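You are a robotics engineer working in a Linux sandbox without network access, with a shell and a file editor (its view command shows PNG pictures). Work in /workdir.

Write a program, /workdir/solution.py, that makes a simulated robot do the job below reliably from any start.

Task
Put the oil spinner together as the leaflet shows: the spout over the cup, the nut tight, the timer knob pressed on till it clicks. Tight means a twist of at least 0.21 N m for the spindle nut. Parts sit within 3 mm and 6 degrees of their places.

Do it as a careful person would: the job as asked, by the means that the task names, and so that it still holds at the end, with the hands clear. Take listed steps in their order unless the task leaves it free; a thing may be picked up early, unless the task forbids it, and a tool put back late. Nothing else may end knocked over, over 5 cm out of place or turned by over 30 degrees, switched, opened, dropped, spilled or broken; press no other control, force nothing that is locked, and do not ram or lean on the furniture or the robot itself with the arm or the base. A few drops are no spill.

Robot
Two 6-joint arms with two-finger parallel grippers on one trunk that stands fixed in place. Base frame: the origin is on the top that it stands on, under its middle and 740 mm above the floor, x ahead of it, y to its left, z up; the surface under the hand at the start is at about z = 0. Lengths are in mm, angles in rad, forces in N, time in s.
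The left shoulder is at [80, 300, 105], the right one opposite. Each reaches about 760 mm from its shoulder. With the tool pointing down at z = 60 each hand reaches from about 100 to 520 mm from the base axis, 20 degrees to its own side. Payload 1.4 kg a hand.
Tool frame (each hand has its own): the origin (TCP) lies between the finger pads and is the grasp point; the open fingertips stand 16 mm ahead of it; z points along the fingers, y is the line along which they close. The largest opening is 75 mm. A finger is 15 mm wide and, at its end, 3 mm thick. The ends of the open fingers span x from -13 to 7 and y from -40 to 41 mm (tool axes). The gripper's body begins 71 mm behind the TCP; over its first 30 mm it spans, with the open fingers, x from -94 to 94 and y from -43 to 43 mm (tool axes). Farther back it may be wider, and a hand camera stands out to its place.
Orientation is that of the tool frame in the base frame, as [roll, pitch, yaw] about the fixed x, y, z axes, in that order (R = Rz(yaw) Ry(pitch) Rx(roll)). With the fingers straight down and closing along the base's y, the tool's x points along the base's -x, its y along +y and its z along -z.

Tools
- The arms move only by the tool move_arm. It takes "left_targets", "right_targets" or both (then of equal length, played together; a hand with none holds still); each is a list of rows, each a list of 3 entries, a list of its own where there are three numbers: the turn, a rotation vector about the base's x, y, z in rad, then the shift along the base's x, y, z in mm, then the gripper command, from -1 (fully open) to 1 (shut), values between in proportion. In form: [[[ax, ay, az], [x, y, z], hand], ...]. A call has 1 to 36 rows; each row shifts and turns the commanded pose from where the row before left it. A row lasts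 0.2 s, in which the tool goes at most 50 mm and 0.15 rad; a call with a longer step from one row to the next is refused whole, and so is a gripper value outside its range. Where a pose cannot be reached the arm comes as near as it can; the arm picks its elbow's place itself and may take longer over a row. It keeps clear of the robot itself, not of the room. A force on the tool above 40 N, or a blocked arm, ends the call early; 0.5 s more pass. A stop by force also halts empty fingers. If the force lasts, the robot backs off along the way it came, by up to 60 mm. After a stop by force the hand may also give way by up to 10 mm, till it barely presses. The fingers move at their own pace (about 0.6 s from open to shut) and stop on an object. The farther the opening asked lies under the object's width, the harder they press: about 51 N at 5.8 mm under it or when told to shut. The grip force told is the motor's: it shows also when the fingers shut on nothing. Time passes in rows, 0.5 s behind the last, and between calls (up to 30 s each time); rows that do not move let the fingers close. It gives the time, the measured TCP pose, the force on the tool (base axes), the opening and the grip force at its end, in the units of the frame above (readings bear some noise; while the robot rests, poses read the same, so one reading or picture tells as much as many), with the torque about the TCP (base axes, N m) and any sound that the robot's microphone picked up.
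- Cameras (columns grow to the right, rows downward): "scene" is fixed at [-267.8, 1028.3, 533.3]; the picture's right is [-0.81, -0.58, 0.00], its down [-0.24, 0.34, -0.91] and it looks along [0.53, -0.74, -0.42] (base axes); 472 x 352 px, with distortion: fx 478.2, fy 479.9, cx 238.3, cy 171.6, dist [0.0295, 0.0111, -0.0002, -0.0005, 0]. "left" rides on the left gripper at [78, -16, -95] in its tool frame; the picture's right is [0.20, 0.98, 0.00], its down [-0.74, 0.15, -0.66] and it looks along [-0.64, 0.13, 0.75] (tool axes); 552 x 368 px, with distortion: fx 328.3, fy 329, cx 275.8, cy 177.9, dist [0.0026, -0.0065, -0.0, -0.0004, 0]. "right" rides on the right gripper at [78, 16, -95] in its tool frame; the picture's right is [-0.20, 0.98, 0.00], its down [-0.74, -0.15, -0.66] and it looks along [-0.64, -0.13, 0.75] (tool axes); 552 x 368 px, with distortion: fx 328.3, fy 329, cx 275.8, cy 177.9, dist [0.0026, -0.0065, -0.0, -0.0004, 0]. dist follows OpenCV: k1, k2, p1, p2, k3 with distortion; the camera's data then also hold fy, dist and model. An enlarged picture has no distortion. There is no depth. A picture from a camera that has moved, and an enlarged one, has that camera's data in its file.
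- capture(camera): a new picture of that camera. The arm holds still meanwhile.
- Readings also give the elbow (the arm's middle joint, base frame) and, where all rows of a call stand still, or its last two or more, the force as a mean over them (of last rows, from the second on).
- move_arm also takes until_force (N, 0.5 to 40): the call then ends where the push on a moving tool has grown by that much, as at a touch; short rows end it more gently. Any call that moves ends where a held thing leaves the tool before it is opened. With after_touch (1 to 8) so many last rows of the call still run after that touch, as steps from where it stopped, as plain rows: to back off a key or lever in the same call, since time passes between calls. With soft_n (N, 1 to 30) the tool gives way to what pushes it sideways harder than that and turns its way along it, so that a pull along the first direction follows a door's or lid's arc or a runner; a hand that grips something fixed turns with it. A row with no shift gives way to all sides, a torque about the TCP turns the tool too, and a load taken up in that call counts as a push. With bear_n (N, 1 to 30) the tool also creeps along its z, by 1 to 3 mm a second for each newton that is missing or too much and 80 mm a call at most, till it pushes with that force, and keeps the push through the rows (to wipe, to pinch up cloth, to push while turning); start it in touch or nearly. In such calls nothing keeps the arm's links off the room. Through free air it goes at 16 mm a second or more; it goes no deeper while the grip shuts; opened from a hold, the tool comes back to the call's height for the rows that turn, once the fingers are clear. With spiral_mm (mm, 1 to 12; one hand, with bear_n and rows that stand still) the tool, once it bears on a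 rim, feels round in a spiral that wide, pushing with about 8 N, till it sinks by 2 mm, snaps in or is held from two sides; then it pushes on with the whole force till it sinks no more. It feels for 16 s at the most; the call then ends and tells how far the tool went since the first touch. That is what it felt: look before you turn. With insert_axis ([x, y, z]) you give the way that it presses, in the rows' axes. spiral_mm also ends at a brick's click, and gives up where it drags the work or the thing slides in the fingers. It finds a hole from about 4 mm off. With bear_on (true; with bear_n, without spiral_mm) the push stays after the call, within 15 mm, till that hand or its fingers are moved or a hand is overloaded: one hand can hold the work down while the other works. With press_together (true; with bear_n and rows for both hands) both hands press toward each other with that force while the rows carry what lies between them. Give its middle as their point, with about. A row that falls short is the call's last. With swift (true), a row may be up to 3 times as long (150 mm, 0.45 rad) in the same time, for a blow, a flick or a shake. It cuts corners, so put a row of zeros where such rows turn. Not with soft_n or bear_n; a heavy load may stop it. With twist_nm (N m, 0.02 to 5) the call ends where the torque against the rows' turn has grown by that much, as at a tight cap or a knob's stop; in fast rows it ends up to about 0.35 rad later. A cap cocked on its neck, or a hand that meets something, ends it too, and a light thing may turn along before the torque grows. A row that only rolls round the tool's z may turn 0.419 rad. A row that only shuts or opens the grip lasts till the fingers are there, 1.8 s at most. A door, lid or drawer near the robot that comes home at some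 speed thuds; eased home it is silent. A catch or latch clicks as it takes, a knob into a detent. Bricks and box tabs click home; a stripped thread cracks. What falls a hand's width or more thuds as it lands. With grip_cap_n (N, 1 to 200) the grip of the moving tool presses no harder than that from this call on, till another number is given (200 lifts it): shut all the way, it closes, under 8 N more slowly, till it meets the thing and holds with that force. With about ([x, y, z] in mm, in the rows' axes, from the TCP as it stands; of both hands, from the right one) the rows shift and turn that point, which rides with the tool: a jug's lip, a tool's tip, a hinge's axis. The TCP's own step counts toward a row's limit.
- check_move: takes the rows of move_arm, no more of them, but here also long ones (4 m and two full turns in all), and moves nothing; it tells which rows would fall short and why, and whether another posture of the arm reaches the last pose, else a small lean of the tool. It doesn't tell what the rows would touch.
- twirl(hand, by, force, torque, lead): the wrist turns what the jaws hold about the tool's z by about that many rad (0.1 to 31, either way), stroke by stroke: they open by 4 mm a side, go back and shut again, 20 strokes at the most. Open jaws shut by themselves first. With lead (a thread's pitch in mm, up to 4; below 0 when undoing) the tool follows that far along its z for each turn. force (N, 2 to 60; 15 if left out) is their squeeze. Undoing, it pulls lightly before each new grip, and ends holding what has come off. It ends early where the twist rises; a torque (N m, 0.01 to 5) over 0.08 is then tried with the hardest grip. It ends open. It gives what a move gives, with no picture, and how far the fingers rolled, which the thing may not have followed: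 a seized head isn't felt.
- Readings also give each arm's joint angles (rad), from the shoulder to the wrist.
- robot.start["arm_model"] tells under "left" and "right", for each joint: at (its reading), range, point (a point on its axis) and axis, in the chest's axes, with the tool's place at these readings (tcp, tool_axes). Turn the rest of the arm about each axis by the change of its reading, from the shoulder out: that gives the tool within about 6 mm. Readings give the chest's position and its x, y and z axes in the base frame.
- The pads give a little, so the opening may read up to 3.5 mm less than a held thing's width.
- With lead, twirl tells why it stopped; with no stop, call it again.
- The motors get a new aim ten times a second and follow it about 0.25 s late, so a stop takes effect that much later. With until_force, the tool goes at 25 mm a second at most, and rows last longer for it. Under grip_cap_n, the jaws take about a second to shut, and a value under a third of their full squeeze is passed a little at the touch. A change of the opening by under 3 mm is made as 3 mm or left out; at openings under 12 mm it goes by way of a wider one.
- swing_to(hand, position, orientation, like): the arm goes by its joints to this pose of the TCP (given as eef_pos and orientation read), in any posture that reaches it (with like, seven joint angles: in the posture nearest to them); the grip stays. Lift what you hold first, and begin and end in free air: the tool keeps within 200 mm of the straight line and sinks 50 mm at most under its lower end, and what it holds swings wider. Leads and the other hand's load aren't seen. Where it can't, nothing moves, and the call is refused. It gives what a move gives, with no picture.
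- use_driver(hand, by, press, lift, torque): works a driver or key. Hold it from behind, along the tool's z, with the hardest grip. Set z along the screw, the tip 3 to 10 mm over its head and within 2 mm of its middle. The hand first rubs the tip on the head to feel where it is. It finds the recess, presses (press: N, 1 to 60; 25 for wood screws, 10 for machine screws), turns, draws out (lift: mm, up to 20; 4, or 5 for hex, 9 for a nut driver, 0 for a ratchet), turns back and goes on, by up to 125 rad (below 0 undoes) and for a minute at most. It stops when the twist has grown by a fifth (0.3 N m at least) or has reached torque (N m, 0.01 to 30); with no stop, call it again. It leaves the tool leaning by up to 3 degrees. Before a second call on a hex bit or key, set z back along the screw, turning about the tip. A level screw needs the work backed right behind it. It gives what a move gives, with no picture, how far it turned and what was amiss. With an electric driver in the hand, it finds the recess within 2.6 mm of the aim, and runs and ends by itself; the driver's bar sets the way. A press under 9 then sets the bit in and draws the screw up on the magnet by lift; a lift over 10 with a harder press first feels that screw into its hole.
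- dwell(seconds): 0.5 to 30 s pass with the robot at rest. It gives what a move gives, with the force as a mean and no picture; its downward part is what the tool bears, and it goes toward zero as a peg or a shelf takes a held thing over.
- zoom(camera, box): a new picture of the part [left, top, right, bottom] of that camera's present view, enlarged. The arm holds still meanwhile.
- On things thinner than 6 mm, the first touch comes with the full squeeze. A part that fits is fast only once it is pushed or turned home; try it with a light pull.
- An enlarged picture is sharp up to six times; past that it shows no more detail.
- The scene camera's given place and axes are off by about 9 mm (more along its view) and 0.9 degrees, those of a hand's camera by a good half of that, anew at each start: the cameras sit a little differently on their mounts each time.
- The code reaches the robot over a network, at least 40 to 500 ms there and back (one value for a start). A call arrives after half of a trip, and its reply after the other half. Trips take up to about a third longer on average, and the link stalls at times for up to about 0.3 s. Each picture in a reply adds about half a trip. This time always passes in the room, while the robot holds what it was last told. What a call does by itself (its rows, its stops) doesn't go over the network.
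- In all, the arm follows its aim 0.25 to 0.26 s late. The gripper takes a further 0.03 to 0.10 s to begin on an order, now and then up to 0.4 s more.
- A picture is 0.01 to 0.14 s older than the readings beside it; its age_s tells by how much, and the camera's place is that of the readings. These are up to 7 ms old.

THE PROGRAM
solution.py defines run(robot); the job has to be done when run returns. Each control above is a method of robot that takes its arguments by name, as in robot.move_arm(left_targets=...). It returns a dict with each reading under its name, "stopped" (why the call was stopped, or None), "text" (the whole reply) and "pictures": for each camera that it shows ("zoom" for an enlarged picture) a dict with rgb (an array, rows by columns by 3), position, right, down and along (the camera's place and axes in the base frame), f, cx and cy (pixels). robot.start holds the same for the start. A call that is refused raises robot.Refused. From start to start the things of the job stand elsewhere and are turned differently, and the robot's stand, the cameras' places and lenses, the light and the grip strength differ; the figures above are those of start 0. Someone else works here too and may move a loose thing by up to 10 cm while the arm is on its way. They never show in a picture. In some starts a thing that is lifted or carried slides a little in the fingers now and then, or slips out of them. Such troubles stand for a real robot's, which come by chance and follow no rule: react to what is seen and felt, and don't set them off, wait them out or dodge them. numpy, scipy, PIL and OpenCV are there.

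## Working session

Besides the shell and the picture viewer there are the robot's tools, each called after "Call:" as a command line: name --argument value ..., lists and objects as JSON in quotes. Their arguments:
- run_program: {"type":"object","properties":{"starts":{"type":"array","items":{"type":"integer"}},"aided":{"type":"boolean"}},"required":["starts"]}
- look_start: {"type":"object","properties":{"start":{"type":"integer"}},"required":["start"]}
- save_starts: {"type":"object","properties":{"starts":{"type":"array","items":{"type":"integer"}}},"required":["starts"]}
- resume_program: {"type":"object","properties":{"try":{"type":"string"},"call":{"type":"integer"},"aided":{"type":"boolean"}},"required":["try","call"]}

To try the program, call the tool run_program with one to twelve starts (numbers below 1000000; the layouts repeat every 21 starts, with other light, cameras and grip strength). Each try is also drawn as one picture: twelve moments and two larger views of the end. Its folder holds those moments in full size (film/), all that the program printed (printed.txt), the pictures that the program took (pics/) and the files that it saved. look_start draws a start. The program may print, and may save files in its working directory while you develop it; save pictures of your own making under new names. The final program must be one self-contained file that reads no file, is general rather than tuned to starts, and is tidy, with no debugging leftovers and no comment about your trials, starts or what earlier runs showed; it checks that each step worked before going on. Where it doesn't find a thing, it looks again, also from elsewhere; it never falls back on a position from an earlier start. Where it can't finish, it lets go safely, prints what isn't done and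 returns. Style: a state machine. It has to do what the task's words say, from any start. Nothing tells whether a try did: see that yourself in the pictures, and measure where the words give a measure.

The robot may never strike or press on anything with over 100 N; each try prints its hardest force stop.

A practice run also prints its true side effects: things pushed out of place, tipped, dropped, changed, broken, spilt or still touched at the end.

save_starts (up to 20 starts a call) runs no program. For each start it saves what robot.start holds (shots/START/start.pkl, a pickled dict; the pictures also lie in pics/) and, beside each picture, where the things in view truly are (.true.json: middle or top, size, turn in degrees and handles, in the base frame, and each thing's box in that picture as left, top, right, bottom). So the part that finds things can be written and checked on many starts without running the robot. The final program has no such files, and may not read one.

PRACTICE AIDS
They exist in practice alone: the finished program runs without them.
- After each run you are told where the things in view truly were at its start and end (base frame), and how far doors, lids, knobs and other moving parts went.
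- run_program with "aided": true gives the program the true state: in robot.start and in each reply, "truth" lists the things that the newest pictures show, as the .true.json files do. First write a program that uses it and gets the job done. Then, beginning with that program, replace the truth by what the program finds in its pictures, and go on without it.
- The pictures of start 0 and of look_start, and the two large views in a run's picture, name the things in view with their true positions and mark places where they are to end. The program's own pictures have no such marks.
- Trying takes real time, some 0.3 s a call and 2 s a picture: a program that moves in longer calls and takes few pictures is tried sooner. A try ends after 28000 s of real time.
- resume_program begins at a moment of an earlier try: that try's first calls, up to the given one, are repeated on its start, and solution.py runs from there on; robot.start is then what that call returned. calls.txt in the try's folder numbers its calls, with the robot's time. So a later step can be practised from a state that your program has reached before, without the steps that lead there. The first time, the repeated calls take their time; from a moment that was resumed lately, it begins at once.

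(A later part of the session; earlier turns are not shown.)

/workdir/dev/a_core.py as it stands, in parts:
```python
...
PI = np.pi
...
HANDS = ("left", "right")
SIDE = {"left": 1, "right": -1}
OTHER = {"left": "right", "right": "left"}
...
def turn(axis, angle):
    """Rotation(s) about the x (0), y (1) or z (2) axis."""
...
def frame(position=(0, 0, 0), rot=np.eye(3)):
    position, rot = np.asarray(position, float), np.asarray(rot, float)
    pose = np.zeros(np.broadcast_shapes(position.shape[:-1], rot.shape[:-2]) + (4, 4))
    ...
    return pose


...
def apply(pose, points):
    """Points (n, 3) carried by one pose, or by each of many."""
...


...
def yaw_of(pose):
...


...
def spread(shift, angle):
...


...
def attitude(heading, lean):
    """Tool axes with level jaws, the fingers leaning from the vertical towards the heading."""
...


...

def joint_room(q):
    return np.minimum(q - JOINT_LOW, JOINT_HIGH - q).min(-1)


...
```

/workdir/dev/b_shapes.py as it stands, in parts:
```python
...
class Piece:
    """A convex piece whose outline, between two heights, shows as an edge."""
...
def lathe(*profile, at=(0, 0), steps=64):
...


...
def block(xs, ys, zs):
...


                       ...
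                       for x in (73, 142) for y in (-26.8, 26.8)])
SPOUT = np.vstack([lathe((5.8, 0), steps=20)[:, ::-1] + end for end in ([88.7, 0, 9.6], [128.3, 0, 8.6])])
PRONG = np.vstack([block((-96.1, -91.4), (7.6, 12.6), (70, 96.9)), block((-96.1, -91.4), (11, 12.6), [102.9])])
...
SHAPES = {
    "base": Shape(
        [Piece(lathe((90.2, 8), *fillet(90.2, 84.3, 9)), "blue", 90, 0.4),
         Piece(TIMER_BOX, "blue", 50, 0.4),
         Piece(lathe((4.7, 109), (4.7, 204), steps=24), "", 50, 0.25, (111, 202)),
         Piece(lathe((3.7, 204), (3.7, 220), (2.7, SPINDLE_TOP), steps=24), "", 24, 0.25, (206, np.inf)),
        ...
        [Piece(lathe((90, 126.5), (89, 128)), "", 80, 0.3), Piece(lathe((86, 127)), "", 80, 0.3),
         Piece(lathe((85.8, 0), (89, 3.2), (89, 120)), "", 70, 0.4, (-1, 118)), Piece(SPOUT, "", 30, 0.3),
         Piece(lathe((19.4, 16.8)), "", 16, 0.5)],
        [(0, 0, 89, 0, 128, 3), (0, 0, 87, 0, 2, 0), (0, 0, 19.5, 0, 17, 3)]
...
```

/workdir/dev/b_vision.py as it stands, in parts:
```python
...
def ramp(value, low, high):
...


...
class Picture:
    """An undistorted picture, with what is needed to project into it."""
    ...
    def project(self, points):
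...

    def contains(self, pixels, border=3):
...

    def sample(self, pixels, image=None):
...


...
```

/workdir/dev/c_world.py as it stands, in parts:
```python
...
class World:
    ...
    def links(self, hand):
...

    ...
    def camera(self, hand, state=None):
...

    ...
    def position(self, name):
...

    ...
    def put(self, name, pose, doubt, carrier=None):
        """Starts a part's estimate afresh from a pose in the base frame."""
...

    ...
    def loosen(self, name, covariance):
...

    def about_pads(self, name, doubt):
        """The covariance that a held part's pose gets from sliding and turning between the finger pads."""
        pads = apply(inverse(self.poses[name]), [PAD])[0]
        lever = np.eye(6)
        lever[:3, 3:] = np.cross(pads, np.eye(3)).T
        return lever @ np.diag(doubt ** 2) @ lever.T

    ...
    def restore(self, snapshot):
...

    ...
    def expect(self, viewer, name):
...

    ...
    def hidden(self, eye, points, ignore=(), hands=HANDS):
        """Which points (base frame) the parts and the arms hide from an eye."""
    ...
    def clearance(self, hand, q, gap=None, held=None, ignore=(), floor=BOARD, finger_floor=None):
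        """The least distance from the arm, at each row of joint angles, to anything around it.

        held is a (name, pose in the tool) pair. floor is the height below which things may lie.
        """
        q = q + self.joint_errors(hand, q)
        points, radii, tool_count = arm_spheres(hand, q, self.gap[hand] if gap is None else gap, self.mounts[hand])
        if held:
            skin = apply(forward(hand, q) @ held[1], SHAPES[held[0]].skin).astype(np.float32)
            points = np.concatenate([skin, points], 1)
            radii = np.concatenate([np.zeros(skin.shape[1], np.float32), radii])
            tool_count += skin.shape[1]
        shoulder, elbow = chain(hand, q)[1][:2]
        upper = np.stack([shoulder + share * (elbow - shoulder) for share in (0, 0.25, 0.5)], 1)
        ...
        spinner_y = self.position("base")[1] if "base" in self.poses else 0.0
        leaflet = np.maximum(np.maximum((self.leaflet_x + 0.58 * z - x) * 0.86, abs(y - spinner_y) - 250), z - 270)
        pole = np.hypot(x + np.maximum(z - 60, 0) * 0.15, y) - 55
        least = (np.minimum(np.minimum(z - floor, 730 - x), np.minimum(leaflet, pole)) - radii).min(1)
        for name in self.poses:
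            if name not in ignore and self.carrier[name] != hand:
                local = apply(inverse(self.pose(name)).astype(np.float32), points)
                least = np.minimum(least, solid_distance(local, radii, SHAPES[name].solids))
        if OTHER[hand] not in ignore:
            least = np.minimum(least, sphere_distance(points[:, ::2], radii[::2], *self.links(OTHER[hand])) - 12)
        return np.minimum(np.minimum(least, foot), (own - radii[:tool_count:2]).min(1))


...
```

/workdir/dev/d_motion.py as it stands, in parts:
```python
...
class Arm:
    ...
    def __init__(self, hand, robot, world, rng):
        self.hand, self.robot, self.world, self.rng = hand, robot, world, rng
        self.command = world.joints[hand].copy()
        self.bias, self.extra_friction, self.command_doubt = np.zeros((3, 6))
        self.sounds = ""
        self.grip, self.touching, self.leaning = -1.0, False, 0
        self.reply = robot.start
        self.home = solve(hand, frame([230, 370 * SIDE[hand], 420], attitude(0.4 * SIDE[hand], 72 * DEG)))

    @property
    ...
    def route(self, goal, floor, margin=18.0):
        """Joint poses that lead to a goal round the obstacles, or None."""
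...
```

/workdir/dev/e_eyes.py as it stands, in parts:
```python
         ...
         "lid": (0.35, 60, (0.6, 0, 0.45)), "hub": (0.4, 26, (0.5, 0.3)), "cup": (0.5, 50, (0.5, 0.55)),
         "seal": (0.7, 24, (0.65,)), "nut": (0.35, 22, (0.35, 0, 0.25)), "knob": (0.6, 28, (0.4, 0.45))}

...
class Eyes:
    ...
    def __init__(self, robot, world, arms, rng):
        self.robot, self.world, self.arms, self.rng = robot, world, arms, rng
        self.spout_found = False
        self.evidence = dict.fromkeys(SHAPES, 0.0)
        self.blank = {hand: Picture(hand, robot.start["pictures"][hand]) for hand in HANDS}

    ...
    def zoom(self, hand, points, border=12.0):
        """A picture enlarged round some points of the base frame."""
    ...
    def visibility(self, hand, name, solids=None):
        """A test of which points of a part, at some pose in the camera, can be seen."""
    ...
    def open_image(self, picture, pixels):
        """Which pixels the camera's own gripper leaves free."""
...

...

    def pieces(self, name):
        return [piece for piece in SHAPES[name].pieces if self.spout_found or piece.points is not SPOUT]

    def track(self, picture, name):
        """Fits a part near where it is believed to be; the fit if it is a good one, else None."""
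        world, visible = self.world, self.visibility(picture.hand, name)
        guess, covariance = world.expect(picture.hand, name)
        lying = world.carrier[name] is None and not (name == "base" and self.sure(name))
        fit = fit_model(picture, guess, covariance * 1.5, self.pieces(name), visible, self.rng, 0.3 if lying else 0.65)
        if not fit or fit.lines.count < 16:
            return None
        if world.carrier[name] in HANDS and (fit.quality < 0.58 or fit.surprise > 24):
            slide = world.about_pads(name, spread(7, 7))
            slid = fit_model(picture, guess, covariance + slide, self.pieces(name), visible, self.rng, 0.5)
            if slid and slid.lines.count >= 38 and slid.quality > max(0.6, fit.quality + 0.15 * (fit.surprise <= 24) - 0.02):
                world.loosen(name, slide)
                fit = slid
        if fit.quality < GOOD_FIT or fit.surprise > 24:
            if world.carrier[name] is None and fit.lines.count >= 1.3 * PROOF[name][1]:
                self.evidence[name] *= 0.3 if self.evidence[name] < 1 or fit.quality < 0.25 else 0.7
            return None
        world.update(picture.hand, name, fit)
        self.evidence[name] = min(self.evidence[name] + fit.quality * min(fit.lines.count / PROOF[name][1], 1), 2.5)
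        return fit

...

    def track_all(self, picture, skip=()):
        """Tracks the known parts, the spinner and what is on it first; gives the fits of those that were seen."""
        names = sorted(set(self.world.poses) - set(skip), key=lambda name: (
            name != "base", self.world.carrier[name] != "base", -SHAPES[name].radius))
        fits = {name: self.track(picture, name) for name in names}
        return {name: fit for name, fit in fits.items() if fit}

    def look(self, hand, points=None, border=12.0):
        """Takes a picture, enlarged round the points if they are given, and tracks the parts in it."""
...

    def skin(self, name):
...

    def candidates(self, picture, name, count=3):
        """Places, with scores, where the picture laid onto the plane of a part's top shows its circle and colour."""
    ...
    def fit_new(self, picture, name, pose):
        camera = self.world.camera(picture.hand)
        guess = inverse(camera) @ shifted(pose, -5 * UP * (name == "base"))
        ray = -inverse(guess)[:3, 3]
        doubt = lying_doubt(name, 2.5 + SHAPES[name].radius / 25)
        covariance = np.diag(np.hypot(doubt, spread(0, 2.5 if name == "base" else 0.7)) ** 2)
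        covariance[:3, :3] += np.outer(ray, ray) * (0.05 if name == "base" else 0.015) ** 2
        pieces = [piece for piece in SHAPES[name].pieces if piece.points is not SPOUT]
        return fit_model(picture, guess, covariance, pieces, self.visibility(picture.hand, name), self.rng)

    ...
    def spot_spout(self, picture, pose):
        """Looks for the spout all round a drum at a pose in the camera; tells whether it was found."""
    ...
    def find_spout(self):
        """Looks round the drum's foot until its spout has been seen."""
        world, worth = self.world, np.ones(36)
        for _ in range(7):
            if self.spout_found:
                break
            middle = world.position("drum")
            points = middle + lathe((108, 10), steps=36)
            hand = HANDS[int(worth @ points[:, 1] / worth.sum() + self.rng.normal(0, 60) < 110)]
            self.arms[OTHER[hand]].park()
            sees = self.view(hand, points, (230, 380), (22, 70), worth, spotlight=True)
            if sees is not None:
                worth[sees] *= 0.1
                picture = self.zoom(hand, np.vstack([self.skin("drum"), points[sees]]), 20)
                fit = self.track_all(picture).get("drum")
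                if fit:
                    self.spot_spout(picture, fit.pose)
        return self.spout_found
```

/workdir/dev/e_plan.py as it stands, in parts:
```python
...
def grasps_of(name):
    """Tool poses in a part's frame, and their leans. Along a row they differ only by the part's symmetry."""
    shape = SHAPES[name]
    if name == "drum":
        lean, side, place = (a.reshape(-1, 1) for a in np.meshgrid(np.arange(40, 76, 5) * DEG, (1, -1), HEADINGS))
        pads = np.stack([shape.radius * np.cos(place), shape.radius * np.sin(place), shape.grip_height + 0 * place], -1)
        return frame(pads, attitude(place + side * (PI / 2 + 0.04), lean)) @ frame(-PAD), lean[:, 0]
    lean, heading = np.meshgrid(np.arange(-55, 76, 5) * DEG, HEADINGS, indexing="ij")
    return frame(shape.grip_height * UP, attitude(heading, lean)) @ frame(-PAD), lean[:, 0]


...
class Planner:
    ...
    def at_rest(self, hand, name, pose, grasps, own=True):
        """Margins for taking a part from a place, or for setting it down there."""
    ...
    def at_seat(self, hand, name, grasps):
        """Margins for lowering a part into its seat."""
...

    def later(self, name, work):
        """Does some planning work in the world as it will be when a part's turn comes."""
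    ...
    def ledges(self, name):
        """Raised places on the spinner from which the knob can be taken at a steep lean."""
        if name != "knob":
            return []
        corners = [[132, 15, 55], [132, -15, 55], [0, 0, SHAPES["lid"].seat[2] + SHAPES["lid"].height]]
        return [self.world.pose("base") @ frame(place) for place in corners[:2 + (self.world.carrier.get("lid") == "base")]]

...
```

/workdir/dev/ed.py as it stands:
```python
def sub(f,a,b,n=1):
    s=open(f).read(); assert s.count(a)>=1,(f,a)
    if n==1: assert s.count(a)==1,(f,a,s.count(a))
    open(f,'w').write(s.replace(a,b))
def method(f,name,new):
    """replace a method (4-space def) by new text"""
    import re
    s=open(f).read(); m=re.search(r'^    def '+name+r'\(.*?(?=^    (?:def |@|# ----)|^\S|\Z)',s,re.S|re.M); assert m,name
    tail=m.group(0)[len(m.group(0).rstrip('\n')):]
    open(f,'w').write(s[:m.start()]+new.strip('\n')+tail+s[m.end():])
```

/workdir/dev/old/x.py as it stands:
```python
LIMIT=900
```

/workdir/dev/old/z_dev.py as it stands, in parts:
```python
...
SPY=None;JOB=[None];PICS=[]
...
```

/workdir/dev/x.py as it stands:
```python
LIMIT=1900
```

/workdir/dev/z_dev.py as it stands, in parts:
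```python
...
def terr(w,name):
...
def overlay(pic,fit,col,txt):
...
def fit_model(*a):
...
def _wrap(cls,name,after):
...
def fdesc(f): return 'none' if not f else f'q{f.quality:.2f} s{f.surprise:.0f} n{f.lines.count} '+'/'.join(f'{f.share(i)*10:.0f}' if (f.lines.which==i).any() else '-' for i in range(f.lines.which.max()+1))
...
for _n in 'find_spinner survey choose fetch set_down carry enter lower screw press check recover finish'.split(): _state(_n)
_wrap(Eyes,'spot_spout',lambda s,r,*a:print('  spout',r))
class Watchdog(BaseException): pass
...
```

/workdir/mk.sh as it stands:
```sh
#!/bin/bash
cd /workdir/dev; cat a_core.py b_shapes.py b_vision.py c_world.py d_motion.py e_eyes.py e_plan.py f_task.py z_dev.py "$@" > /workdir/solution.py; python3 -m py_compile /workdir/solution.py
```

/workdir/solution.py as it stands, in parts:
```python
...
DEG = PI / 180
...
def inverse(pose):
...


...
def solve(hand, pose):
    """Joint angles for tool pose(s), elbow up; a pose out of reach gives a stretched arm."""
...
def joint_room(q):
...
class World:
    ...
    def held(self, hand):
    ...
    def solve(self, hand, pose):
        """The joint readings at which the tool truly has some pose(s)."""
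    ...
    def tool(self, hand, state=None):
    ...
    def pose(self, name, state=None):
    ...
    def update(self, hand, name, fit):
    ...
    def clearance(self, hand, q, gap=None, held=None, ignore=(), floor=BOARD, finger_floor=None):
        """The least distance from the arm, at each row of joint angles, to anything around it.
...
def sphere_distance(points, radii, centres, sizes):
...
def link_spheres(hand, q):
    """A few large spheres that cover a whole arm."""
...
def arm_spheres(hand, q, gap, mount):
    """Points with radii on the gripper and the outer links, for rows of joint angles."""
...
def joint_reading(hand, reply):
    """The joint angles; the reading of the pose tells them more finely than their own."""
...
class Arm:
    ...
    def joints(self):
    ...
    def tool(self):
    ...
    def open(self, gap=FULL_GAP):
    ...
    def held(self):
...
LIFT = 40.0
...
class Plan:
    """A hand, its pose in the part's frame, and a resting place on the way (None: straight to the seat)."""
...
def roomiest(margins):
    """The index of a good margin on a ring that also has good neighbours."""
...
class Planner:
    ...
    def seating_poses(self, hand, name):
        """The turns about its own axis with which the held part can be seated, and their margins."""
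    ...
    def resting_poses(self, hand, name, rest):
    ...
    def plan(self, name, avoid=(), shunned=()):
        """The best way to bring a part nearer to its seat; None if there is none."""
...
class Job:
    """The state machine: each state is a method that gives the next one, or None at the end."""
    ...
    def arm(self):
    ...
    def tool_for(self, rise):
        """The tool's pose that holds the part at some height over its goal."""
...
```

```bash
cd /workdir; cat > dev/st.py <<'E'
import sys,pickle,glob,re,time; sys.path.insert(0,'/workdir'); import solution as S; import numpy as np
from solution import *
class Dummy:
    class Refused(Exception): pass
    def __init__(s,start): s.start=start
def load(pat):
    f=sorted(glob.glob(f'/workdir/runs/{pat}.pkl'))[0]; d=pickle.load(open(f,'rb')); job=Job(Dummy(d['start']))
    vars(job.world).update(d['world']);vars(job.eyes).update(d['eyes']);vars(job).update(d['job']);job.plan=d['plan'] and Plan(**d['plan'])
    for h,a in job.arms.items(): vars(a).update(d['arms'][h])
    return job
E
cat > /tmp/a.py <<'E'
import sys; sys.path.insert(0,'/workdir/dev')
from st import *
L=pickle.load(open('/workdir/runs/017_start3/log.pkl','rb'))['log']
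job=load('017_start3/st0186*'); w=job.world
for n in (189,190,202,209,212):
    r=L[n][2]; 
    if 'right_eef_pos' not in r: continue
    q=joint_reading('right',r); ql=joint_reading('left',r)
    p,rad,tc=arm_spheres('right',q[None],60,w.mounts['right']); p=p[0]
    d=np.hypot(p[:,0]-60,p[:,1]-300)-rad; k=d.argmin(); pole=np.hypot(p[:,0]+np.maximum(p[:,2]-60,0)*.15,p[:,1])-rad;j=pole.argmin()
    print(n,q.round(2),ql.round(2),'root',d[k].round(),k,p[k],'pole',pole[j].round(),j,tc,p[j], 'other',sphere_distance(p[None],rad,*link_spheres('left',ql)))
job=load('017_start3/st0300_set_down'); w=job.world; arm=job.arm
print(job.plan.rest[:3,3], w.clearance('right',arm.joints[None],held=arm.held()))
poses,m=job.planner.resting_poses('right','basket',job.plan.rest); print(m.round())
job.goal = inverse(w.pose("base")) @ poses[roomiest(m)]
g=arm.solve(job.tool_for(LIFT)); print(g,joint_room(g),w.clearance('right',g[None],held=arm.held(),floor=55), w.unexplored, arm.joints)
print(job.planner.seating_poses('right','basket')[1].round())
print(np.arccos(-arm.tool[2,2])/DEG, np.arccos(-inverse(w.poses['basket'])[2,2])/DEG)
E
OMP_NUM_THREADS=1 python3 /tmp/a.py
```

```text
190 [1.4 0.6 1.4 0.7 0.1 0.1] [ 0.4 -0.7  1.4  1.2  0.   0. ] root 53.0 97 [ 79.  250.1 144.7] pole 101.0 362 356 [106.4 -38.2 310.6] other [1.9]
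202 [1.4 0.7 1.2 0.8 0.4 0.6] [ 0.4 -0.7  1.4  1.2  0.1  0. ] root 66.0 96 [ 84.3 239.  127.9] pole 113.0 362 356 [124.9 -16.1 292.7] other [10.8]
209 [ 1.4  0.6  1.4  0.8 -0.  -0.4] [ 0.4 -0.7  1.4  1.2  0.   0. ] root 68.0 97 [116.5 261.4 164.9] pole 92.0 0 356 [ 55.2  83.6 131.5] other [21.1]
212 [ 1.4  0.5  1.4  0.8 -0.  -0.4] [ 0.4 -0.7  1.4  1.2  0.1  0. ] root 77.0 97 [114.9 245.5 187.5] pole 82.0 0 356 [ 55.   67.6 152.7] other [41.2]
[205. 100.   4.] [29.2]
[ 0.  0.  0.  5. 15. 11.  6.  2.  0.  0.  0.  0.  0.  0.  0.  0.  0.  0.  0.  0.  0.  0.  0.  0.  0.  0.  0.  0.  0.  0.  0.  0.  0.  0.  0.  0.  4.  9. 13. 17. 21. 22. 22. 22. 22. 22. 22.
 22. 22. 22. 22. 22. 22. 22. 22. 12.  2.  0.  0.  0.]
[ 1.2  0.5  1.3  1.1 -0.1 -0.4] 0.3920487858883881 [-92.3] 140 [ 0.7 -0.   1.1  1.5  0.  -0.1]
[0. 0. 0. 0. 0. 0. 0. 0. 0. 0. 0. 0. 0. 0. 0. 0. 0. 0. 0. 0. 0. 0. 0. 0. 0. 0. 0. 0. 0. 0. 0. 0. 0. 0. 0. 0. 0. 0. 0. 0. 0. 0. 0. 0. 0. 0. 0. 0. 0. 0. 0. 0. 0. 0. 0. 0. 0. 0. 0. 0.]
34.508935592219245 15.981291986990668
```

```bash
cd /workdir; cat > /tmp/a.py <<'E'
import sys; sys.path.insert(0,'/workdir/dev')
from st import *
L=pickle.load(open('/workdir/runs/017_start3/log.pkl','rb'))
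job=load('017_start3/st0075*'); w=job.world; e=job.eyes
for n,h,snap,joints,gap in L['pics']:
    if n>75: break
    w.restore(snap);w.joints=joints;w.gap=gap
    p=apply(inverse(w.camera(h)),[[89,76,15]]); u=e.blank[h].project(p)
    if e.open_image(e.blank[h],u)[0] and p[0,2]>0:
        pic=Picture(h,L['log'][n][2]['pictures'][h]); c=e.candidates(pic,'knob')
        print(n,h,u,p[0,2],w.hidden(w.camera(h)[None,:3,3],np.array([[89,76,15.]])),[(round(s,2),pl.round()) for s,pl in c])
job=load('017_start3/st0300_set_down'); w=job.world; arm=job.arm
poses,m=job.planner.resting_poses('right','basket',job.plan.rest)
job.goal = inverse(w.pose("base")) @ poses[roomiest(m)]
g=arm.solve(job.tool_for(LIFT))
for fl in (140,55): t=time.time();print(arm.route(g,fl) is not None,time.time()-t)
L=pickle.load(open('/workdir/runs/017_start17/log.pkl','rb'))['log']
for n in (295,297,298,363,364,438,439):
    r=L[n][2]; print(n,L[n][0],r.get('time'),r.get('left_eef_pos'),r.get('right_eef_pos'),[l for l in r['text'].split('\n') if 'heard' in l])
E
OMP_NUM_THREADS=1 python3 /tmp/a.py; grep -E 'NEW' runs/017_start3/log.txt | cut -c1-140
```

```text
5 left [[482.1 166.4]] 380.48000872136095 [False] [(np.float32(0.5), array([98., 83.,  5.])), (np.float32(0.39), array([562.,  -9.,   5.])), (np.float32(0.37), array([562., -63.,   5.]))]
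7 left [[534.5  20.9]] 291.64072490869916 [False] [(np.float32(0.53), array([484., 199.,   5.])), (np.float32(0.48), array([483., 185.,   5.])), (np.float32(0.45), array([558., -16.,   5.]))]
10 right [[83.9 26.7]] 407.6224283378035 [False] [(np.float32(0.92), array([70., 86.,  5.])), (np.float32(0.49), array([ 531., -244.,    5.])), (np.float32(0.45), array([304., -94.,   5.]))]
16 right [[277.1 324. ]] 487.5655081746442 [False] [(np.float32(0.64), array([106.,  70.,   5.])), (np.float32(0.38), array([566., -23.,   5.])), (np.float32(0.29), array([594.,   7.,   5.]))]
31 left [[469.8  18.5]] 251.726449790775 [False] [(np.float32(0.44), array([542.,  -4.,   5.])), (np.float32(0.38), array([90., 77.,  5.])), (np.float32(0.32), array([584.,  11.,   5.]))]
33 left [[473.4 185.7]] 354.2812182583158 [False] [(np.float32(0.37), array([94., 84.,  5.])), (np.float32(0.32), array([530., 186.,   5.])), (np.float32(0.32), array([489., 211.,   5.]))]
37 left [[529.9 261.2]] 420.66939948052095 [False] [(np.float32(0.34), array([96., 88.,  5.])), (np.float32(0.32), array([ 74., 106.,   5.])), (np.float32(0.24), array([342.,  75.,   5.]))]
68 left [[415.3 103.1]] 319.4289560222637 [False] [(np.float32(0.45), array([600., -58.,   5.])), (np.float32(0.45), array([87., 78.,  5.])), (np.float32(0.32), array([ 532., -204.,    5.]))]
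72 left [[465.8   4.1]] 230.9920474972914 [False] [(np.float32(0.53), array([591.,  15.,   5.])), (np.float32(0.45), array([546.,  -0.,   5.])), (np.float32(0.4), array([546., -29.,   5.]))]
False 0.41596460342407227
False 0.4956674575805664
295 move_arm 585.2 [286.6, 286.1, 32.2] [229.2, -368.3, 421.8] []
297 capture None None None []
298 move_arm 590.3 [323.8, 215.4, 140.4] [229.1, -368.4, 422.2] []
363 capture None None None []
364 move_arm 685.8 [229.7, 370.1, 423.5] [278.2, -253.0, 240.2] ['heard: thud']
438 capture None None None []
439 move_arm 802.1 [227.2, 364.9, 422.7] [277.0, -429.5, 125.9] []
  #10r NEW base q0.72 s2 n145 9/9/6/6/5/2/1/4 [279.9 -98.8  -0. ] err [-5.  1. -0.] tilt 0.0/0 yaw -1.6
  #24r NEW basket q0.77 s0 n157 8/7/9/8/9 [ 220.6 -551.6    3.4] err [ 2.9 -4.6 -4.6] tilt 0.5/0
  #26r NEW lid q0.53 s2 n133 7/8/5 [ 519.9 -547.2    2. ] err [ 5.5 -1.3 -4.1] tilt 3.7/5
  #31l NEW hub q0.84 s0 n52 9/6 [239.7 159.3   3.4] err [-0.   1.6 -4.6] tilt 2.7/0
  #31l NEW cup q0.81 s1 n80 7/9 [283.9 319.7   1.4] err [ 3.9  5.8 -6.6] tilt 0.3/0
  #31l NEW seal q0.89 s3 n28 10/6 [135.2 212.1   1.8] err [0.4 0.5 1.7] tilt 4.3/0
  #35l NEW drum q0.79 s1 n121 8/10/4/7 [440.5 172.4   9.4] err [ 0.5 -1.3  1.4] tilt 0.3/0 yaw -92.4
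  #47r NEW nut q0.75 s7 n35 7/-/10 [ 127.3 -363.5    1.6] err [0.  2.  1.6] tilt 2.6/0
```

```bash
cd /workdir; cat > /tmp/a.py <<'E'
import sys; sys.path.insert(0,'/workdir/dev')
from st import *
L=pickle.load(open('/workdir/runs/017_start3/log.pkl','rb'))
job=load('017_start3/st0075*'); w=job.world; e=job.eyes; ims=[]
for n,h,snap,joints,gap in L['pics']:
    if n not in(10,31,33,37,68): continue
    w.restore(snap);w.joints=joints;w.gap=gap
    pic=Picture(h,L['log'][n][2]['pictures'][h]); c=e.candidates(pic,'knob')
    for s,pl in c:
        f=e.fit_new(pic,'knob',frame(pl)); print(n,round(float(s),2),pl[:2].round(),fdesc(f))
    p=apply(inverse(w.camera(h)),[[89,76,15]]); u=e.blank[h].project(p)[0]
    ims.append(cv2.resize(cv2.getRectSubPix(np.ascontiguousarray(L['log'][n][2]['pictures'][h]['rgb'][...,::-1]),(90,90),tuple(map(float,u))),None,fx=3,fy=3))
cv2.imwrite('/tmp/m.png',np.hstack(ims))
job=load('017_start3/st0300_set_down'); w=job.world; arm=job.arm
poses,m=job.planner.resting_poses('right','basket',job.plan.rest)
job.goal = inverse(w.pose("base")) @ poses[roomiest(m)]
g=arm.solve(job.tool_for(LIFT))
print(w.clearance('right',g[None],held=arm.held(),floor=-50), w.clearance('right',g[None],held=arm.held(),floor=-50,ignore=['left']), w.joints['left'])
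E
OMP_NUM_THREADS=1 python3 /tmp/a.py; sed -n '/^def colour_match/,/^def /p' dev/b_vision.py;  sed -n '/^class Picture/,/^def /p' dev/b_vision.py
```

```text
10 0.92 [70. 86.] q0.87 s4 n28 10/8
10 0.49 [ 531. -244.] q0.27 s1 n22 2/4
10 0.45 [304. -94.] q0.50 s5 n27 4/6
31 0.44 [542.  -4.] q0.14 s2 n39 0/3
31 0.38 [90. 77.] q0.49 s1 n46 5/5
31 0.32 [584.  11.] q0.16 s0 n36 1/3
33 0.37 [94. 84.] q0.42 s1 n42 3/6
33 0.32 [530. 186.] q0.10 s0 n43 1/1
33 0.32 [489. 211.] q0.22 s4 n44 2/2
37 0.34 [96. 88.] q0.39 s0 n36 3/5
37 0.32 [ 74. 106.] q0.34 s3 n29 5/2
37 0.24 [342.  75.] q0.15 s1 n30 1/2
68 0.45 [600. -58.] q0.08 s0 n26 0/2
68 0.45 [87. 78.] q0.63 s1 n48 7/5
68 0.32 [ 532. -204.] q0.26 s3 n33 1/5
[-92.3] [46.2] [-0.4 -0.6  2.1  0.8 -1.   0.9]
def colour_match(rgb, colour):
    """How well colours (..., 3; 0 to 1) fit a named colour, from 0 to 1."""
    r, g, b = np.moveaxis(rgb, -1, 0)
    top = rgb.max(-1) + 0.02
    saturation = (top - 0.02 - rgb.min(-1)) / top
    if colour == "blue":
        return ramp((b - r) / top, 0.22, 0.42) * ramp((b - g) / top, -0.25, -0.1)
    if colour == "red":
        return ramp((r - g) / top, 0.3, 0.48) * ramp((g - b) / top, 0.3, 0.2)
    if colour == "yellow":
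        return ramp((g - b) / top, 0.42, 0.6) * ramp(r / top, 0.6, 0.8)
    if colour == "brass":
        return ramp(saturation, 0.4, 0.75) * ramp((g - b) / top, 0.2, 0.35)
    if colour == "white":
        return ramp(saturation, 0.4, 0.22) * ramp(top, 0.25, 0.9)
    if colour == "black":
        return ramp(top, 0.48, 0.2) * ramp(saturation * top, 0.16, 0.08)
    return ramp(saturation * top, 0.3, 0.12)


class Picture:
    """An undistorted picture, with what is needed to project into it."""

    def __init__(self, hand, shot):
        self.hand = hand
        self.focal = np.array([shot["f"], shot.get("fy", shot["f"])])
        self.centre = np.array([shot["cx"], shot["cy"]])
        rgb = np.ascontiguousarray(shot["rgb"])
        if np.any(shot.get("dist", 0)):
            matrix = np.array([[self.focal[0], 0, shot["cx"]], [0, self.focal[1], shot["cy"]], [0, 0, 1]])
            maps = cv2.initUndistortRectifyMap(matrix, np.asarray(shot["dist"], float), None, matrix,
                                               rgb.shape[1::-1], cv2.CV_32FC1)
            rgb = cv2.remap(rgb, *maps, cv2.INTER_LINEAR, borderMode=cv2.BORDER_REPLICATE)
        self.rgb = rgb.astype(np.float32) / 255
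        self.size = np.array(rgb.shape[1::-1])

    def project(self, points):
        return points[..., :2] / np.maximum(points[..., 2:], 1.0) * self.focal + self.centre

    def contains(self, pixels, border=3):
        return ((pixels >= border) & (pixels <= self.size - 1 - border)).all(-1)

    def sample(self, pixels, image=None):
        pixels = pixels.astype(np.float32)
        return cv2.remap(self.rgb if image is None else image, pixels[..., 0], pixels[..., 1], cv2.INTER_LINEAR,
                         borderMode=cv2.BORDER_REPLICATE)


def outline(picture, pose, piece):
class Picture:
    """An undistorted picture, with what is needed to project into it."""

    def __init__(self, hand, shot):
        self.hand = hand
        self.focal = np.array([shot["f"], shot.get("fy", shot["f"])])
        self.centre = np.array([shot["cx"], shot["cy"]])
        rgb = np.ascontiguousarray(shot["rgb"])
        if np.any(shot.get("dist", 0)):
            matrix = np.array([[self.focal[0], 0, shot["cx"]], [0, self.focal[1], shot["cy"]], [0, 0, 1]])
            maps = cv2.initUndistortRectifyMap(matrix, np.asarray(shot["dist"], float), None, matrix,
                                               rgb.shape[1::-1], cv2.CV_32FC1)
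            rgb = cv2.remap(rgb, *maps, cv2.INTER_LINEAR, borderMode=cv2.BORDER_REPLICATE)
        self.rgb = rgb.astype(np.float32) / 255
        self.size = np.array(rgb.shape[1::-1])

    def project(self, points):
        return points[..., :2] / np.maximum(points[..., 2:], 1.0) * self.focal + self.centre

    def contains(self, pixels, border=3):
        return ((pixels >= border) & (pixels <= self.size - 1 - border)).all(-1)

    def sample(self, pixels, image=None):
        pixels = pixels.astype(np.float32)
        return cv2.remap(self.rgb if image is None else image, pixels[..., 0], pixels[..., 1], cv2.INTER_LINEAR,
                         borderMode=cv2.BORDER_REPLICATE)


def outline(picture, pose, piece):
```

View /tmp/m.png

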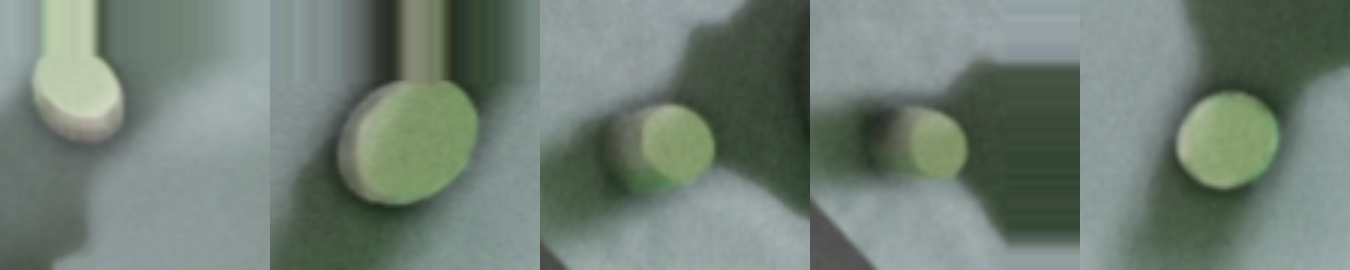

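```bash
cd /workdir/dev; cp -r /workdir/dev/[a-f]_*.py old/ ; python3 - <<'E'
from ed import *
# colour
sub('b_vision.py','''        return ramp(saturation, 0.4, 0.22) * ramp(top, 0.25, 0.9)''','''        return ramp(abs(r - b) / top, 0.42, 0.24) * ramp(saturation, 0.6, 0.4) * ramp(r, 0.2, 0.75)''')
E
cd ..; ./mk.sh x.py; cat > /tmp/a.py <<'E'
import sys; sys.path.insert(0,'/workdir/dev')
from st import *
name=sys.argv[1]
for run in sys.argv[2:]:
  L=pickle.load(open(f'/workdir/runs/{run}/log.pkl','rb'))
  job=Job(Dummy(L['log'][0][2])); w=job.world; e=job.eyes; true=[t['centre'] for r in L['log'][:80] for t in r[2].get('truth',[]) if name in t['name']][0]
  out=[];bad=[]
  for n,h,snap,joints,gap in L['pics'][4:18]:
    if h not in L['log'][n][2]['pictures']: continue
    w.restore(snap);w.joints=joints;w.gap=gap
    pic=Picture(h,L['log'][n][2]['pictures'][h]); c=e.candidates(pic,name)
    for s,pl in c:
        if s<.3: continue
        f=e.fit_new(pic,name,frame(pl))
        if np.linalg.norm(pl[:2]-true[:2])<25: out.append(f'{s:.2f} {fdesc(f)}')
        elif f and f.quality>.42: bad.append(f'{s:.2f} {pl[:2].round()} {fdesc(f)}')
  print(run,'TRUE',out,'\n   FALSE',bad)
E
OMP_NUM_THREADS=1 python3 /tmp/a.py knob 017_start3 017_start0 017_start8 017_start17 $(cd runs; ls -d 016_* 015_* | head -7)
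```

```text
017_start3 TRUE ['0.77 q0.62 s2 n29 5/8', '0.58 q0.71 s1 n45 8/7', '0.53 q0.56 s1 n42 4/8', '0.49 q0.51 s0 n36 4/7'] 
   FALSE ['0.51 [ 516. -100.] q0.44 s0 n24 3/6']
017_start0 TRUE ['1.14 q0.72 s0 n44 5/10', '1.15 q0.80 s1 n42 8/8', '1.16 q0.80 s0 n39 6/10'] 
   FALSE ['0.48 [586.  71.] q0.45 s6 n28 4/5', '0.42 [386. 462.] q0.51 s1 n46 3/9', '0.35 [471. 414.] q0.44 s3 n38 2/8', '0.72 [386. 465.] q0.50 s1 n51 3/9', '0.48 [459. 407.] q0.54 s4 n39 4/8', '0.41 [459. 377.] q0.49 s3 n40 3/8', '0.87 [378. 471.] q0.53 s0 n53 3/10', '0.54 [450. 405.] q0.56 s1 n43 4/9', '0.47 [483. 410.] q0.44 s2 n38 3/8', '0.33 [393. 461.] q0.48 s2 n50 3/9']
017_start8 TRUE ['1.16 q0.81 s1 n38 8/8', '1.25 q0.78 s1 n45 8/8'] 
   FALSE ['0.46 [ 172. -143.] q0.47 s1 n27 4/6', '0.45 [456. 522.] q0.47 s5 n27 5/5', '0.42 [ 208. -118.] q0.48 s6 n33 5/5']
017_start17 TRUE ['1.04 q0.73 s1 n25 6/9', '1.21 q0.82 s1 n38 8/8', '1.11 q0.76 s2 n45 7/8', '1.20 q0.82 s1 n70 9/8', '1.12 q0.86 s1 n44 8/10', '1.22 q0.79 s1 n58 7/9', '1.16 q0.76 s1 n67 7/9'] 
   FALSE []
015_start8 TRUE [] 
   FALSE []
016_start0 TRUE ['1.10 q0.72 s0 n46 5/9', '1.13 q0.75 s0 n43 6/10', '0.66 q0.70 s0 n62 8/6', '1.08 q0.82 s0 n61 8/9', '0.81 q0.60 s1 n73 6/6'] 
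   FALSE []
016_start15 TRUE ['1.19 q0.77 s1 n20 7/9', '1.18 q0.89 s1 n44 9/9', '0.87 q0.77 s1 n45 7/9', '0.90 q0.83 s1 n72 9/7', '1.37 q0.73 s1 n67 6/9', '1.32 q0.83 s2 n80 9/7', '1.27 q0.82 s3 n83 9/7', '1.00 q0.73 s26 n68 9/5'] 
   FALSE ['0.54 [ 150. -170.] q0.49 s6 n26 4/6']
016_start18 TRUE ['1.05 q0.71 s0 n28 6/9', '0.74 q0.73 s1 n29 6/9', '1.15 q0.78 s1 n44 7/9', '1.10 q0.78 s3 n46 8/8', '1.20 q0.78 s1 n56 9/7', '1.13 q0.80 s1 n63 8/8', '1.10 q0.81 s2 n78 9/7', '1.14 q0.75 s0 n73 7/9', '0.78 q0.50 s18 n52 4/5'] 
   FALSE ['0.50 [ 272. -292.] q0.46 s7 n21 4/5', '0.65 [ 232. -275.] q0.48 s0 n21 3/8', '0.68 [528. -15.] q0.56 s2 n13 4/7', '0.42 [ 646. -105.] q0.53 s1 n23 4/7']
016_start2 TRUE ['1.19 q0.80 s2 n50 8/8', '1.17 q0.78 s1 n43 7/8', '0.63 q0.63 s2 n26 5/9', '1.09 q0.77 s1 n43 7/9', '1.24 q0.81 s1 n41 9/7'] 
   FALSE []
```

```bash
cd /workdir/dev; python3 - <<'E'
from ed import *
sub('e_eyes.py','"knob": (0.6, 28, (0.4, 0.45))','"knob": (0.45, 28, (0.47, 0.55))')
# --- spout as its own fit
sub('b_shapes.py','''SPOUT = np.vstack([lathe((5.8, 0), steps=20)[:, ::-1] + end for end in ([88.7, 0, 9.6], [128.3, 0, 8.6])])''',
'''SPOUT = Piece(np.vstack([lathe((5.8, 0), steps=20)[:, ::-1] + end for end in ([88.7, 0, 9.6], [128.3, 0, 8.6])]),
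              "", 34, 0.3)''')
sub('b_shapes.py','''(-1, 118)), Piece(SPOUT, "", 30, 0.3),
         Piece(lathe((19.4, 16.8)), "", 16, 0.5)],''','''(-1, 118)), Piece(lathe((19.4, 16.8)), "", 16, 0.5)],''')
sub('e_eyes.py','''    def pieces(self, name):
        return [piece for piece in SHAPES[name].pieces if self.spout_found or piece.points is not SPOUT]

''','')
sub('e_eyes.py','self.pieces(name)','pieces',0)
sub('e_eyes.py','''        world, visible = self.world, self.visibility(picture.hand, name)
''','''        world, pieces, visible = self.world, SHAPES[name].pieces, self.visibility(picture.hand, name)
''')
sub('e_eyes.py','''        pieces = [piece for piece in SHAPES[name].pieces if piece.points is not SPOUT]
        return fit_model(picture, guess, covariance, pieces, self.visibility(picture.hand, name), self.rng)''',
'''        return fit_model(picture, guess, covariance, SHAPES[name].pieces, self.visibility(picture.hand, name), self.rng)''')
sub('e_eyes.py','''        return {name: fit for name, fit in fits.items() if fit}
''','''        seen = {name for name, fit in fits.items() if fit}
        return seen | {"spout"} if "drum" in seen and self.track_spout(picture) else seen
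''')
sub('e_eyes.py','gives the fits of those that were seen','gives the names of those that were seen')
sub('e_eyes.py','''    def track_all(self, picture, skip=()):''','''    def track_all(self, picture):''')
sub('e_eyes.py','''sorted(set(self.world.poses) - set(skip), key''','''sorted(self.world.poses, key''')
method('e_eyes.py','spot_spout','''
    def spout_turns(self, picture, pose, span):
        """The turns of a drum, within some span either way, at which the picture shows something like its spout."""
        yaws = np.arange(-span, span, 0.75 * DEG)
        along = apply(frame(rot=turn(2, yaws)), block(np.linspace(99, 124, 8), [0], [9]))
        axis = apply(pose, along)
        across = np.cross(axis[:, -1:] - axis[:, :1], axis)
        across /= np.linalg.norm(across, axis=-1, keepdims=True)
        colours = [np.sqrt(picture.sample(picture.project(axis + offset * across)) + 0.01) for offset in (-8, -4, 4, 8)]
        sides = [np.linalg.norm(np.median(colours[a] - colours[b], axis=1), axis=-1) for a, b in ((0, 1), (3, 2))]
        visible = self.visibility(picture.hand, "drum", SHAPES["drum"].solids[:1])
        free = visible(along.reshape(-1, 3), pose).reshape(-1, 8) & picture.contains(picture.project(axis), 10)
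        score = np.sqrt(sides[0] * sides[1]) * (free.mean(1) > 0.7)
        peaks = np.nonzero((score == maximum_filter1d(score, 15, mode="wrap")) & (score > 0.04))[0]
        return yaws[peaks[np.argsort(-score[peaks])[:4]]]

    def track_spout(self, picture):
        """Fits the spout of a drum that has just been tracked; tells whether it was seen."""
        world, visible = self.world, self.visibility(picture.hand, "drum")
        pose, covariance = world.expect(picture.hand, "drum")

        def fit_spout(yaw, doubt):
            fit = fit_model(picture, pose @ frame(rot=turn(2, yaw)), doubt, [SPOUT], visible, self.rng)
            return (fit.quality * min(fit.lines.count / 18, 1) * (fit.surprise < 16) if fit else 0.0), fit

        quality, fit = fit_spout(0.0, 1.5 * covariance) if self.spout_found else (0.0, None)
        if quality < 0.58 and (fit or not self.spout_found):
            turned = [fit_spout(yaw, np.diag(spread(0.4, [0.1, 0.1, 1]) ** 2))
                      for yaw in self.spout_turns(picture, pose, 25 * DEG if self.spout_found else PI)]
            best, other = max(turned, key=lambda pair: pair[0], default=(0.0, None))
            if best > max(quality + 0.12, 0.53):
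                world.spin("drum", yaw_of(inverse(pose) @ other.pose), 4 * DEG)
                quality, fit, self.spout_found = best, other, True
        if quality > 0.44:
            world.update(picture.hand, "drum", fit)
            self.spout_seen = True
        return quality > 0.44
''')
sub('e_eyes.py','''        self.spout_found = False
''','''        self.spout_found = self.spout_seen = False
''')
sub('e_eyes.py','''                picture = self.zoom(hand, np.vstack([self.skin("drum"), points[sees]]), 20)
                fit = self.track_all(picture).get("drum")
                if fit:
                    self.spot_spout(picture, fit.pose)
''','''                self.look(hand, np.vstack([self.skin("drum"), points[sees]]), 20)
''')
sub('c_world.py','''    def about_pads(self''','''    def spin(self, name, angle, doubt):
        """Turns a part about its own axis, with some new doubt of that turn."""
        change = np.eye(len(self.state))
        change[self.slots[name], self.slots[name]] = np.kron(np.eye(2), turn(2, -angle))
        self.covariance = change @ self.covariance @ change.T
        self.poses[name] = self.poses[name] @ frame(rot=turn(2, angle))
        self.loosen(name, np.diag([0, 0, 0, 0, 0, doubt ** 2]))

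    def about_pads(self''')
sub('e_plan.py','side * (PI / 2 + 0.04)','side * 86 * DEG')
# --- the other arm
sub('a_core.py','''def joint_room(q):''','''def home(hand):
    """The joint angles at which an arm waits."""
    return solve(hand, frame([230, 370 * SIDE[hand], 420], attitude(0.4 * SIDE[hand], 72 * DEG)))


def joint_room(q):''')
sub('d_motion.py','''        self.home = solve(hand, frame([230, 370 * SIDE[hand], 420], attitude(0.4 * SIDE[hand], 72 * DEG)))
''','''        self.home = home(hand)
''')
sub('c_world.py','''        if OTHER[hand] not in ignore:
            least = np.minimum(least, sphere_distance(points[:, ::2], radii[::2], *self.links(OTHER[hand])) - 12)
''','''        other = link_spheres(OTHER[hand], home(OTHER[hand])) if OTHER[hand] in ignore else self.links(OTHER[hand])
        least = np.minimum(least, sphere_distance(points[:, ::2], radii[::2], *other) - 20)
''')
sub('c_world.py','''        held is a (name, pose in the tool) pair. floor is the height below which things may lie.
''','''        held is a (name, pose in the tool) pair. floor is the height below which things may lie.
        An arm that is to be ignored is taken to wait at its home.
''')
sub('e_plan.py','[[132, 15, 55], [132, -15, 55]','[[132, 15, 60], [132, -15, 60]')
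sub('z_dev.py',"_wrap(Eyes,'spot_spout',lambda s,r,*a:print('  spout',r))","_wrap(Eyes,'track_spout',lambda s,r,pic:r and (print(f'  #{SPY.n}{pic.hand[0]} spout',fdesc(LAST[0]),terr(s.world,'drum')),overlay(pic,LAST[0],(0,255,255),'spout')))")
E
cd ..; ./mk.sh x.py; cat dev/t5.py; cat > /tmp/a.py <<'E'
import sys; sys.path.insert(0,'/workdir/dev')
from st import *
job=load('017_start17/st0497*'); w=job.world; p=job.planner
print(w.position('knob'), (inverse(w.pose('base'))@w.pose('knob'))[:3,3])
w.put('knob',w.pose('base')@frame([*(inverse(w.pose('base'))@w.pose('knob'))[:2,3],60]),np.zeros(6))
grasps,leans=grasps_of('knob')
for h in HANDS:
    print(h,'take',p.at_rest(h,'knob',w.pose('knob'),grasps).max(1).round()); print('  seat',p.later('knob',lambda:p.at_seat(h,'knob',grasps).max(1)).round())
print(leans/DEG)
E
OMP_NUM_THREADS=1 python3 /tmp/a.py
```

```text
from off import *
exec(open('e_plan.py').read())
for s in STARTS[int(sys.argv[1])::2]:
    w=layout(s);P=Planner(w);out=f'{s} {round(yaw_of(w.pose("base"))/DEG)}:';t=time.time()
    for name in sys.argv[2].split(','):
        if name not in w.poses: out+=f' {name}?';continue
        p=P.plan(name)
        if p is None: out+=f' {name} NONE;'
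        else:
            al=np.arctan2(p.grasp[2,0]*-1,-p.grasp[2,2])/DEG
            out+=f' {name} {p.hand[0]}{al:.0f} m{p.margin:.0f}'+('' if p.rest is None else f' via{p.rest[:3,3].round().astype(int)}')+';'
        if name!='knob': w.put(name,w.pose('base')@seat_of(name),np.zeros(6),'base')
    print(out,f'{time.time()-t:.0f}s',flush=True)
[122.2  50.8  58.3] [132.9 -12.9  58.1]
left take [ 3.  0.  0.  0.  0.  0.  0.  0.  0.  0.  0.  0.  0.  0.  0.  0.  0.  0.  0.  0.  0.  9.  9.  9. 10. 10.  0.]
  seat [ 0.  0.  0.  0.  0.  0.  0.  0.  0.  0.  0.  0.  0.  0.  0.  0.  0.  0.  0.  0.  0.  0.  0. 10. 10. 10.  0.]
right take [0. 0. 0. 0. 0. 0. 0. 0. 0. 0. 0. 6. 0. 0. 0. 0. 0. 0. 0. 0. 0. 0. 0. 0. 0. 0. 0.]
  seat [0. 0. 0. 0. 0. 0. 0. 0. 0. 0. 0. 0. 0. 0. 0. 0. 0. 0. 0. 0. 0. 0. 0. 0. 0. 0. 0.]
[-55. -50. -45. -40. -35. -30. -25. -20. -15. -10.  -5.   0.   5.  10.  15.  20.  25.  30.  35.  40.  45.  50.  55.  60.  65.  70.  75.]
```

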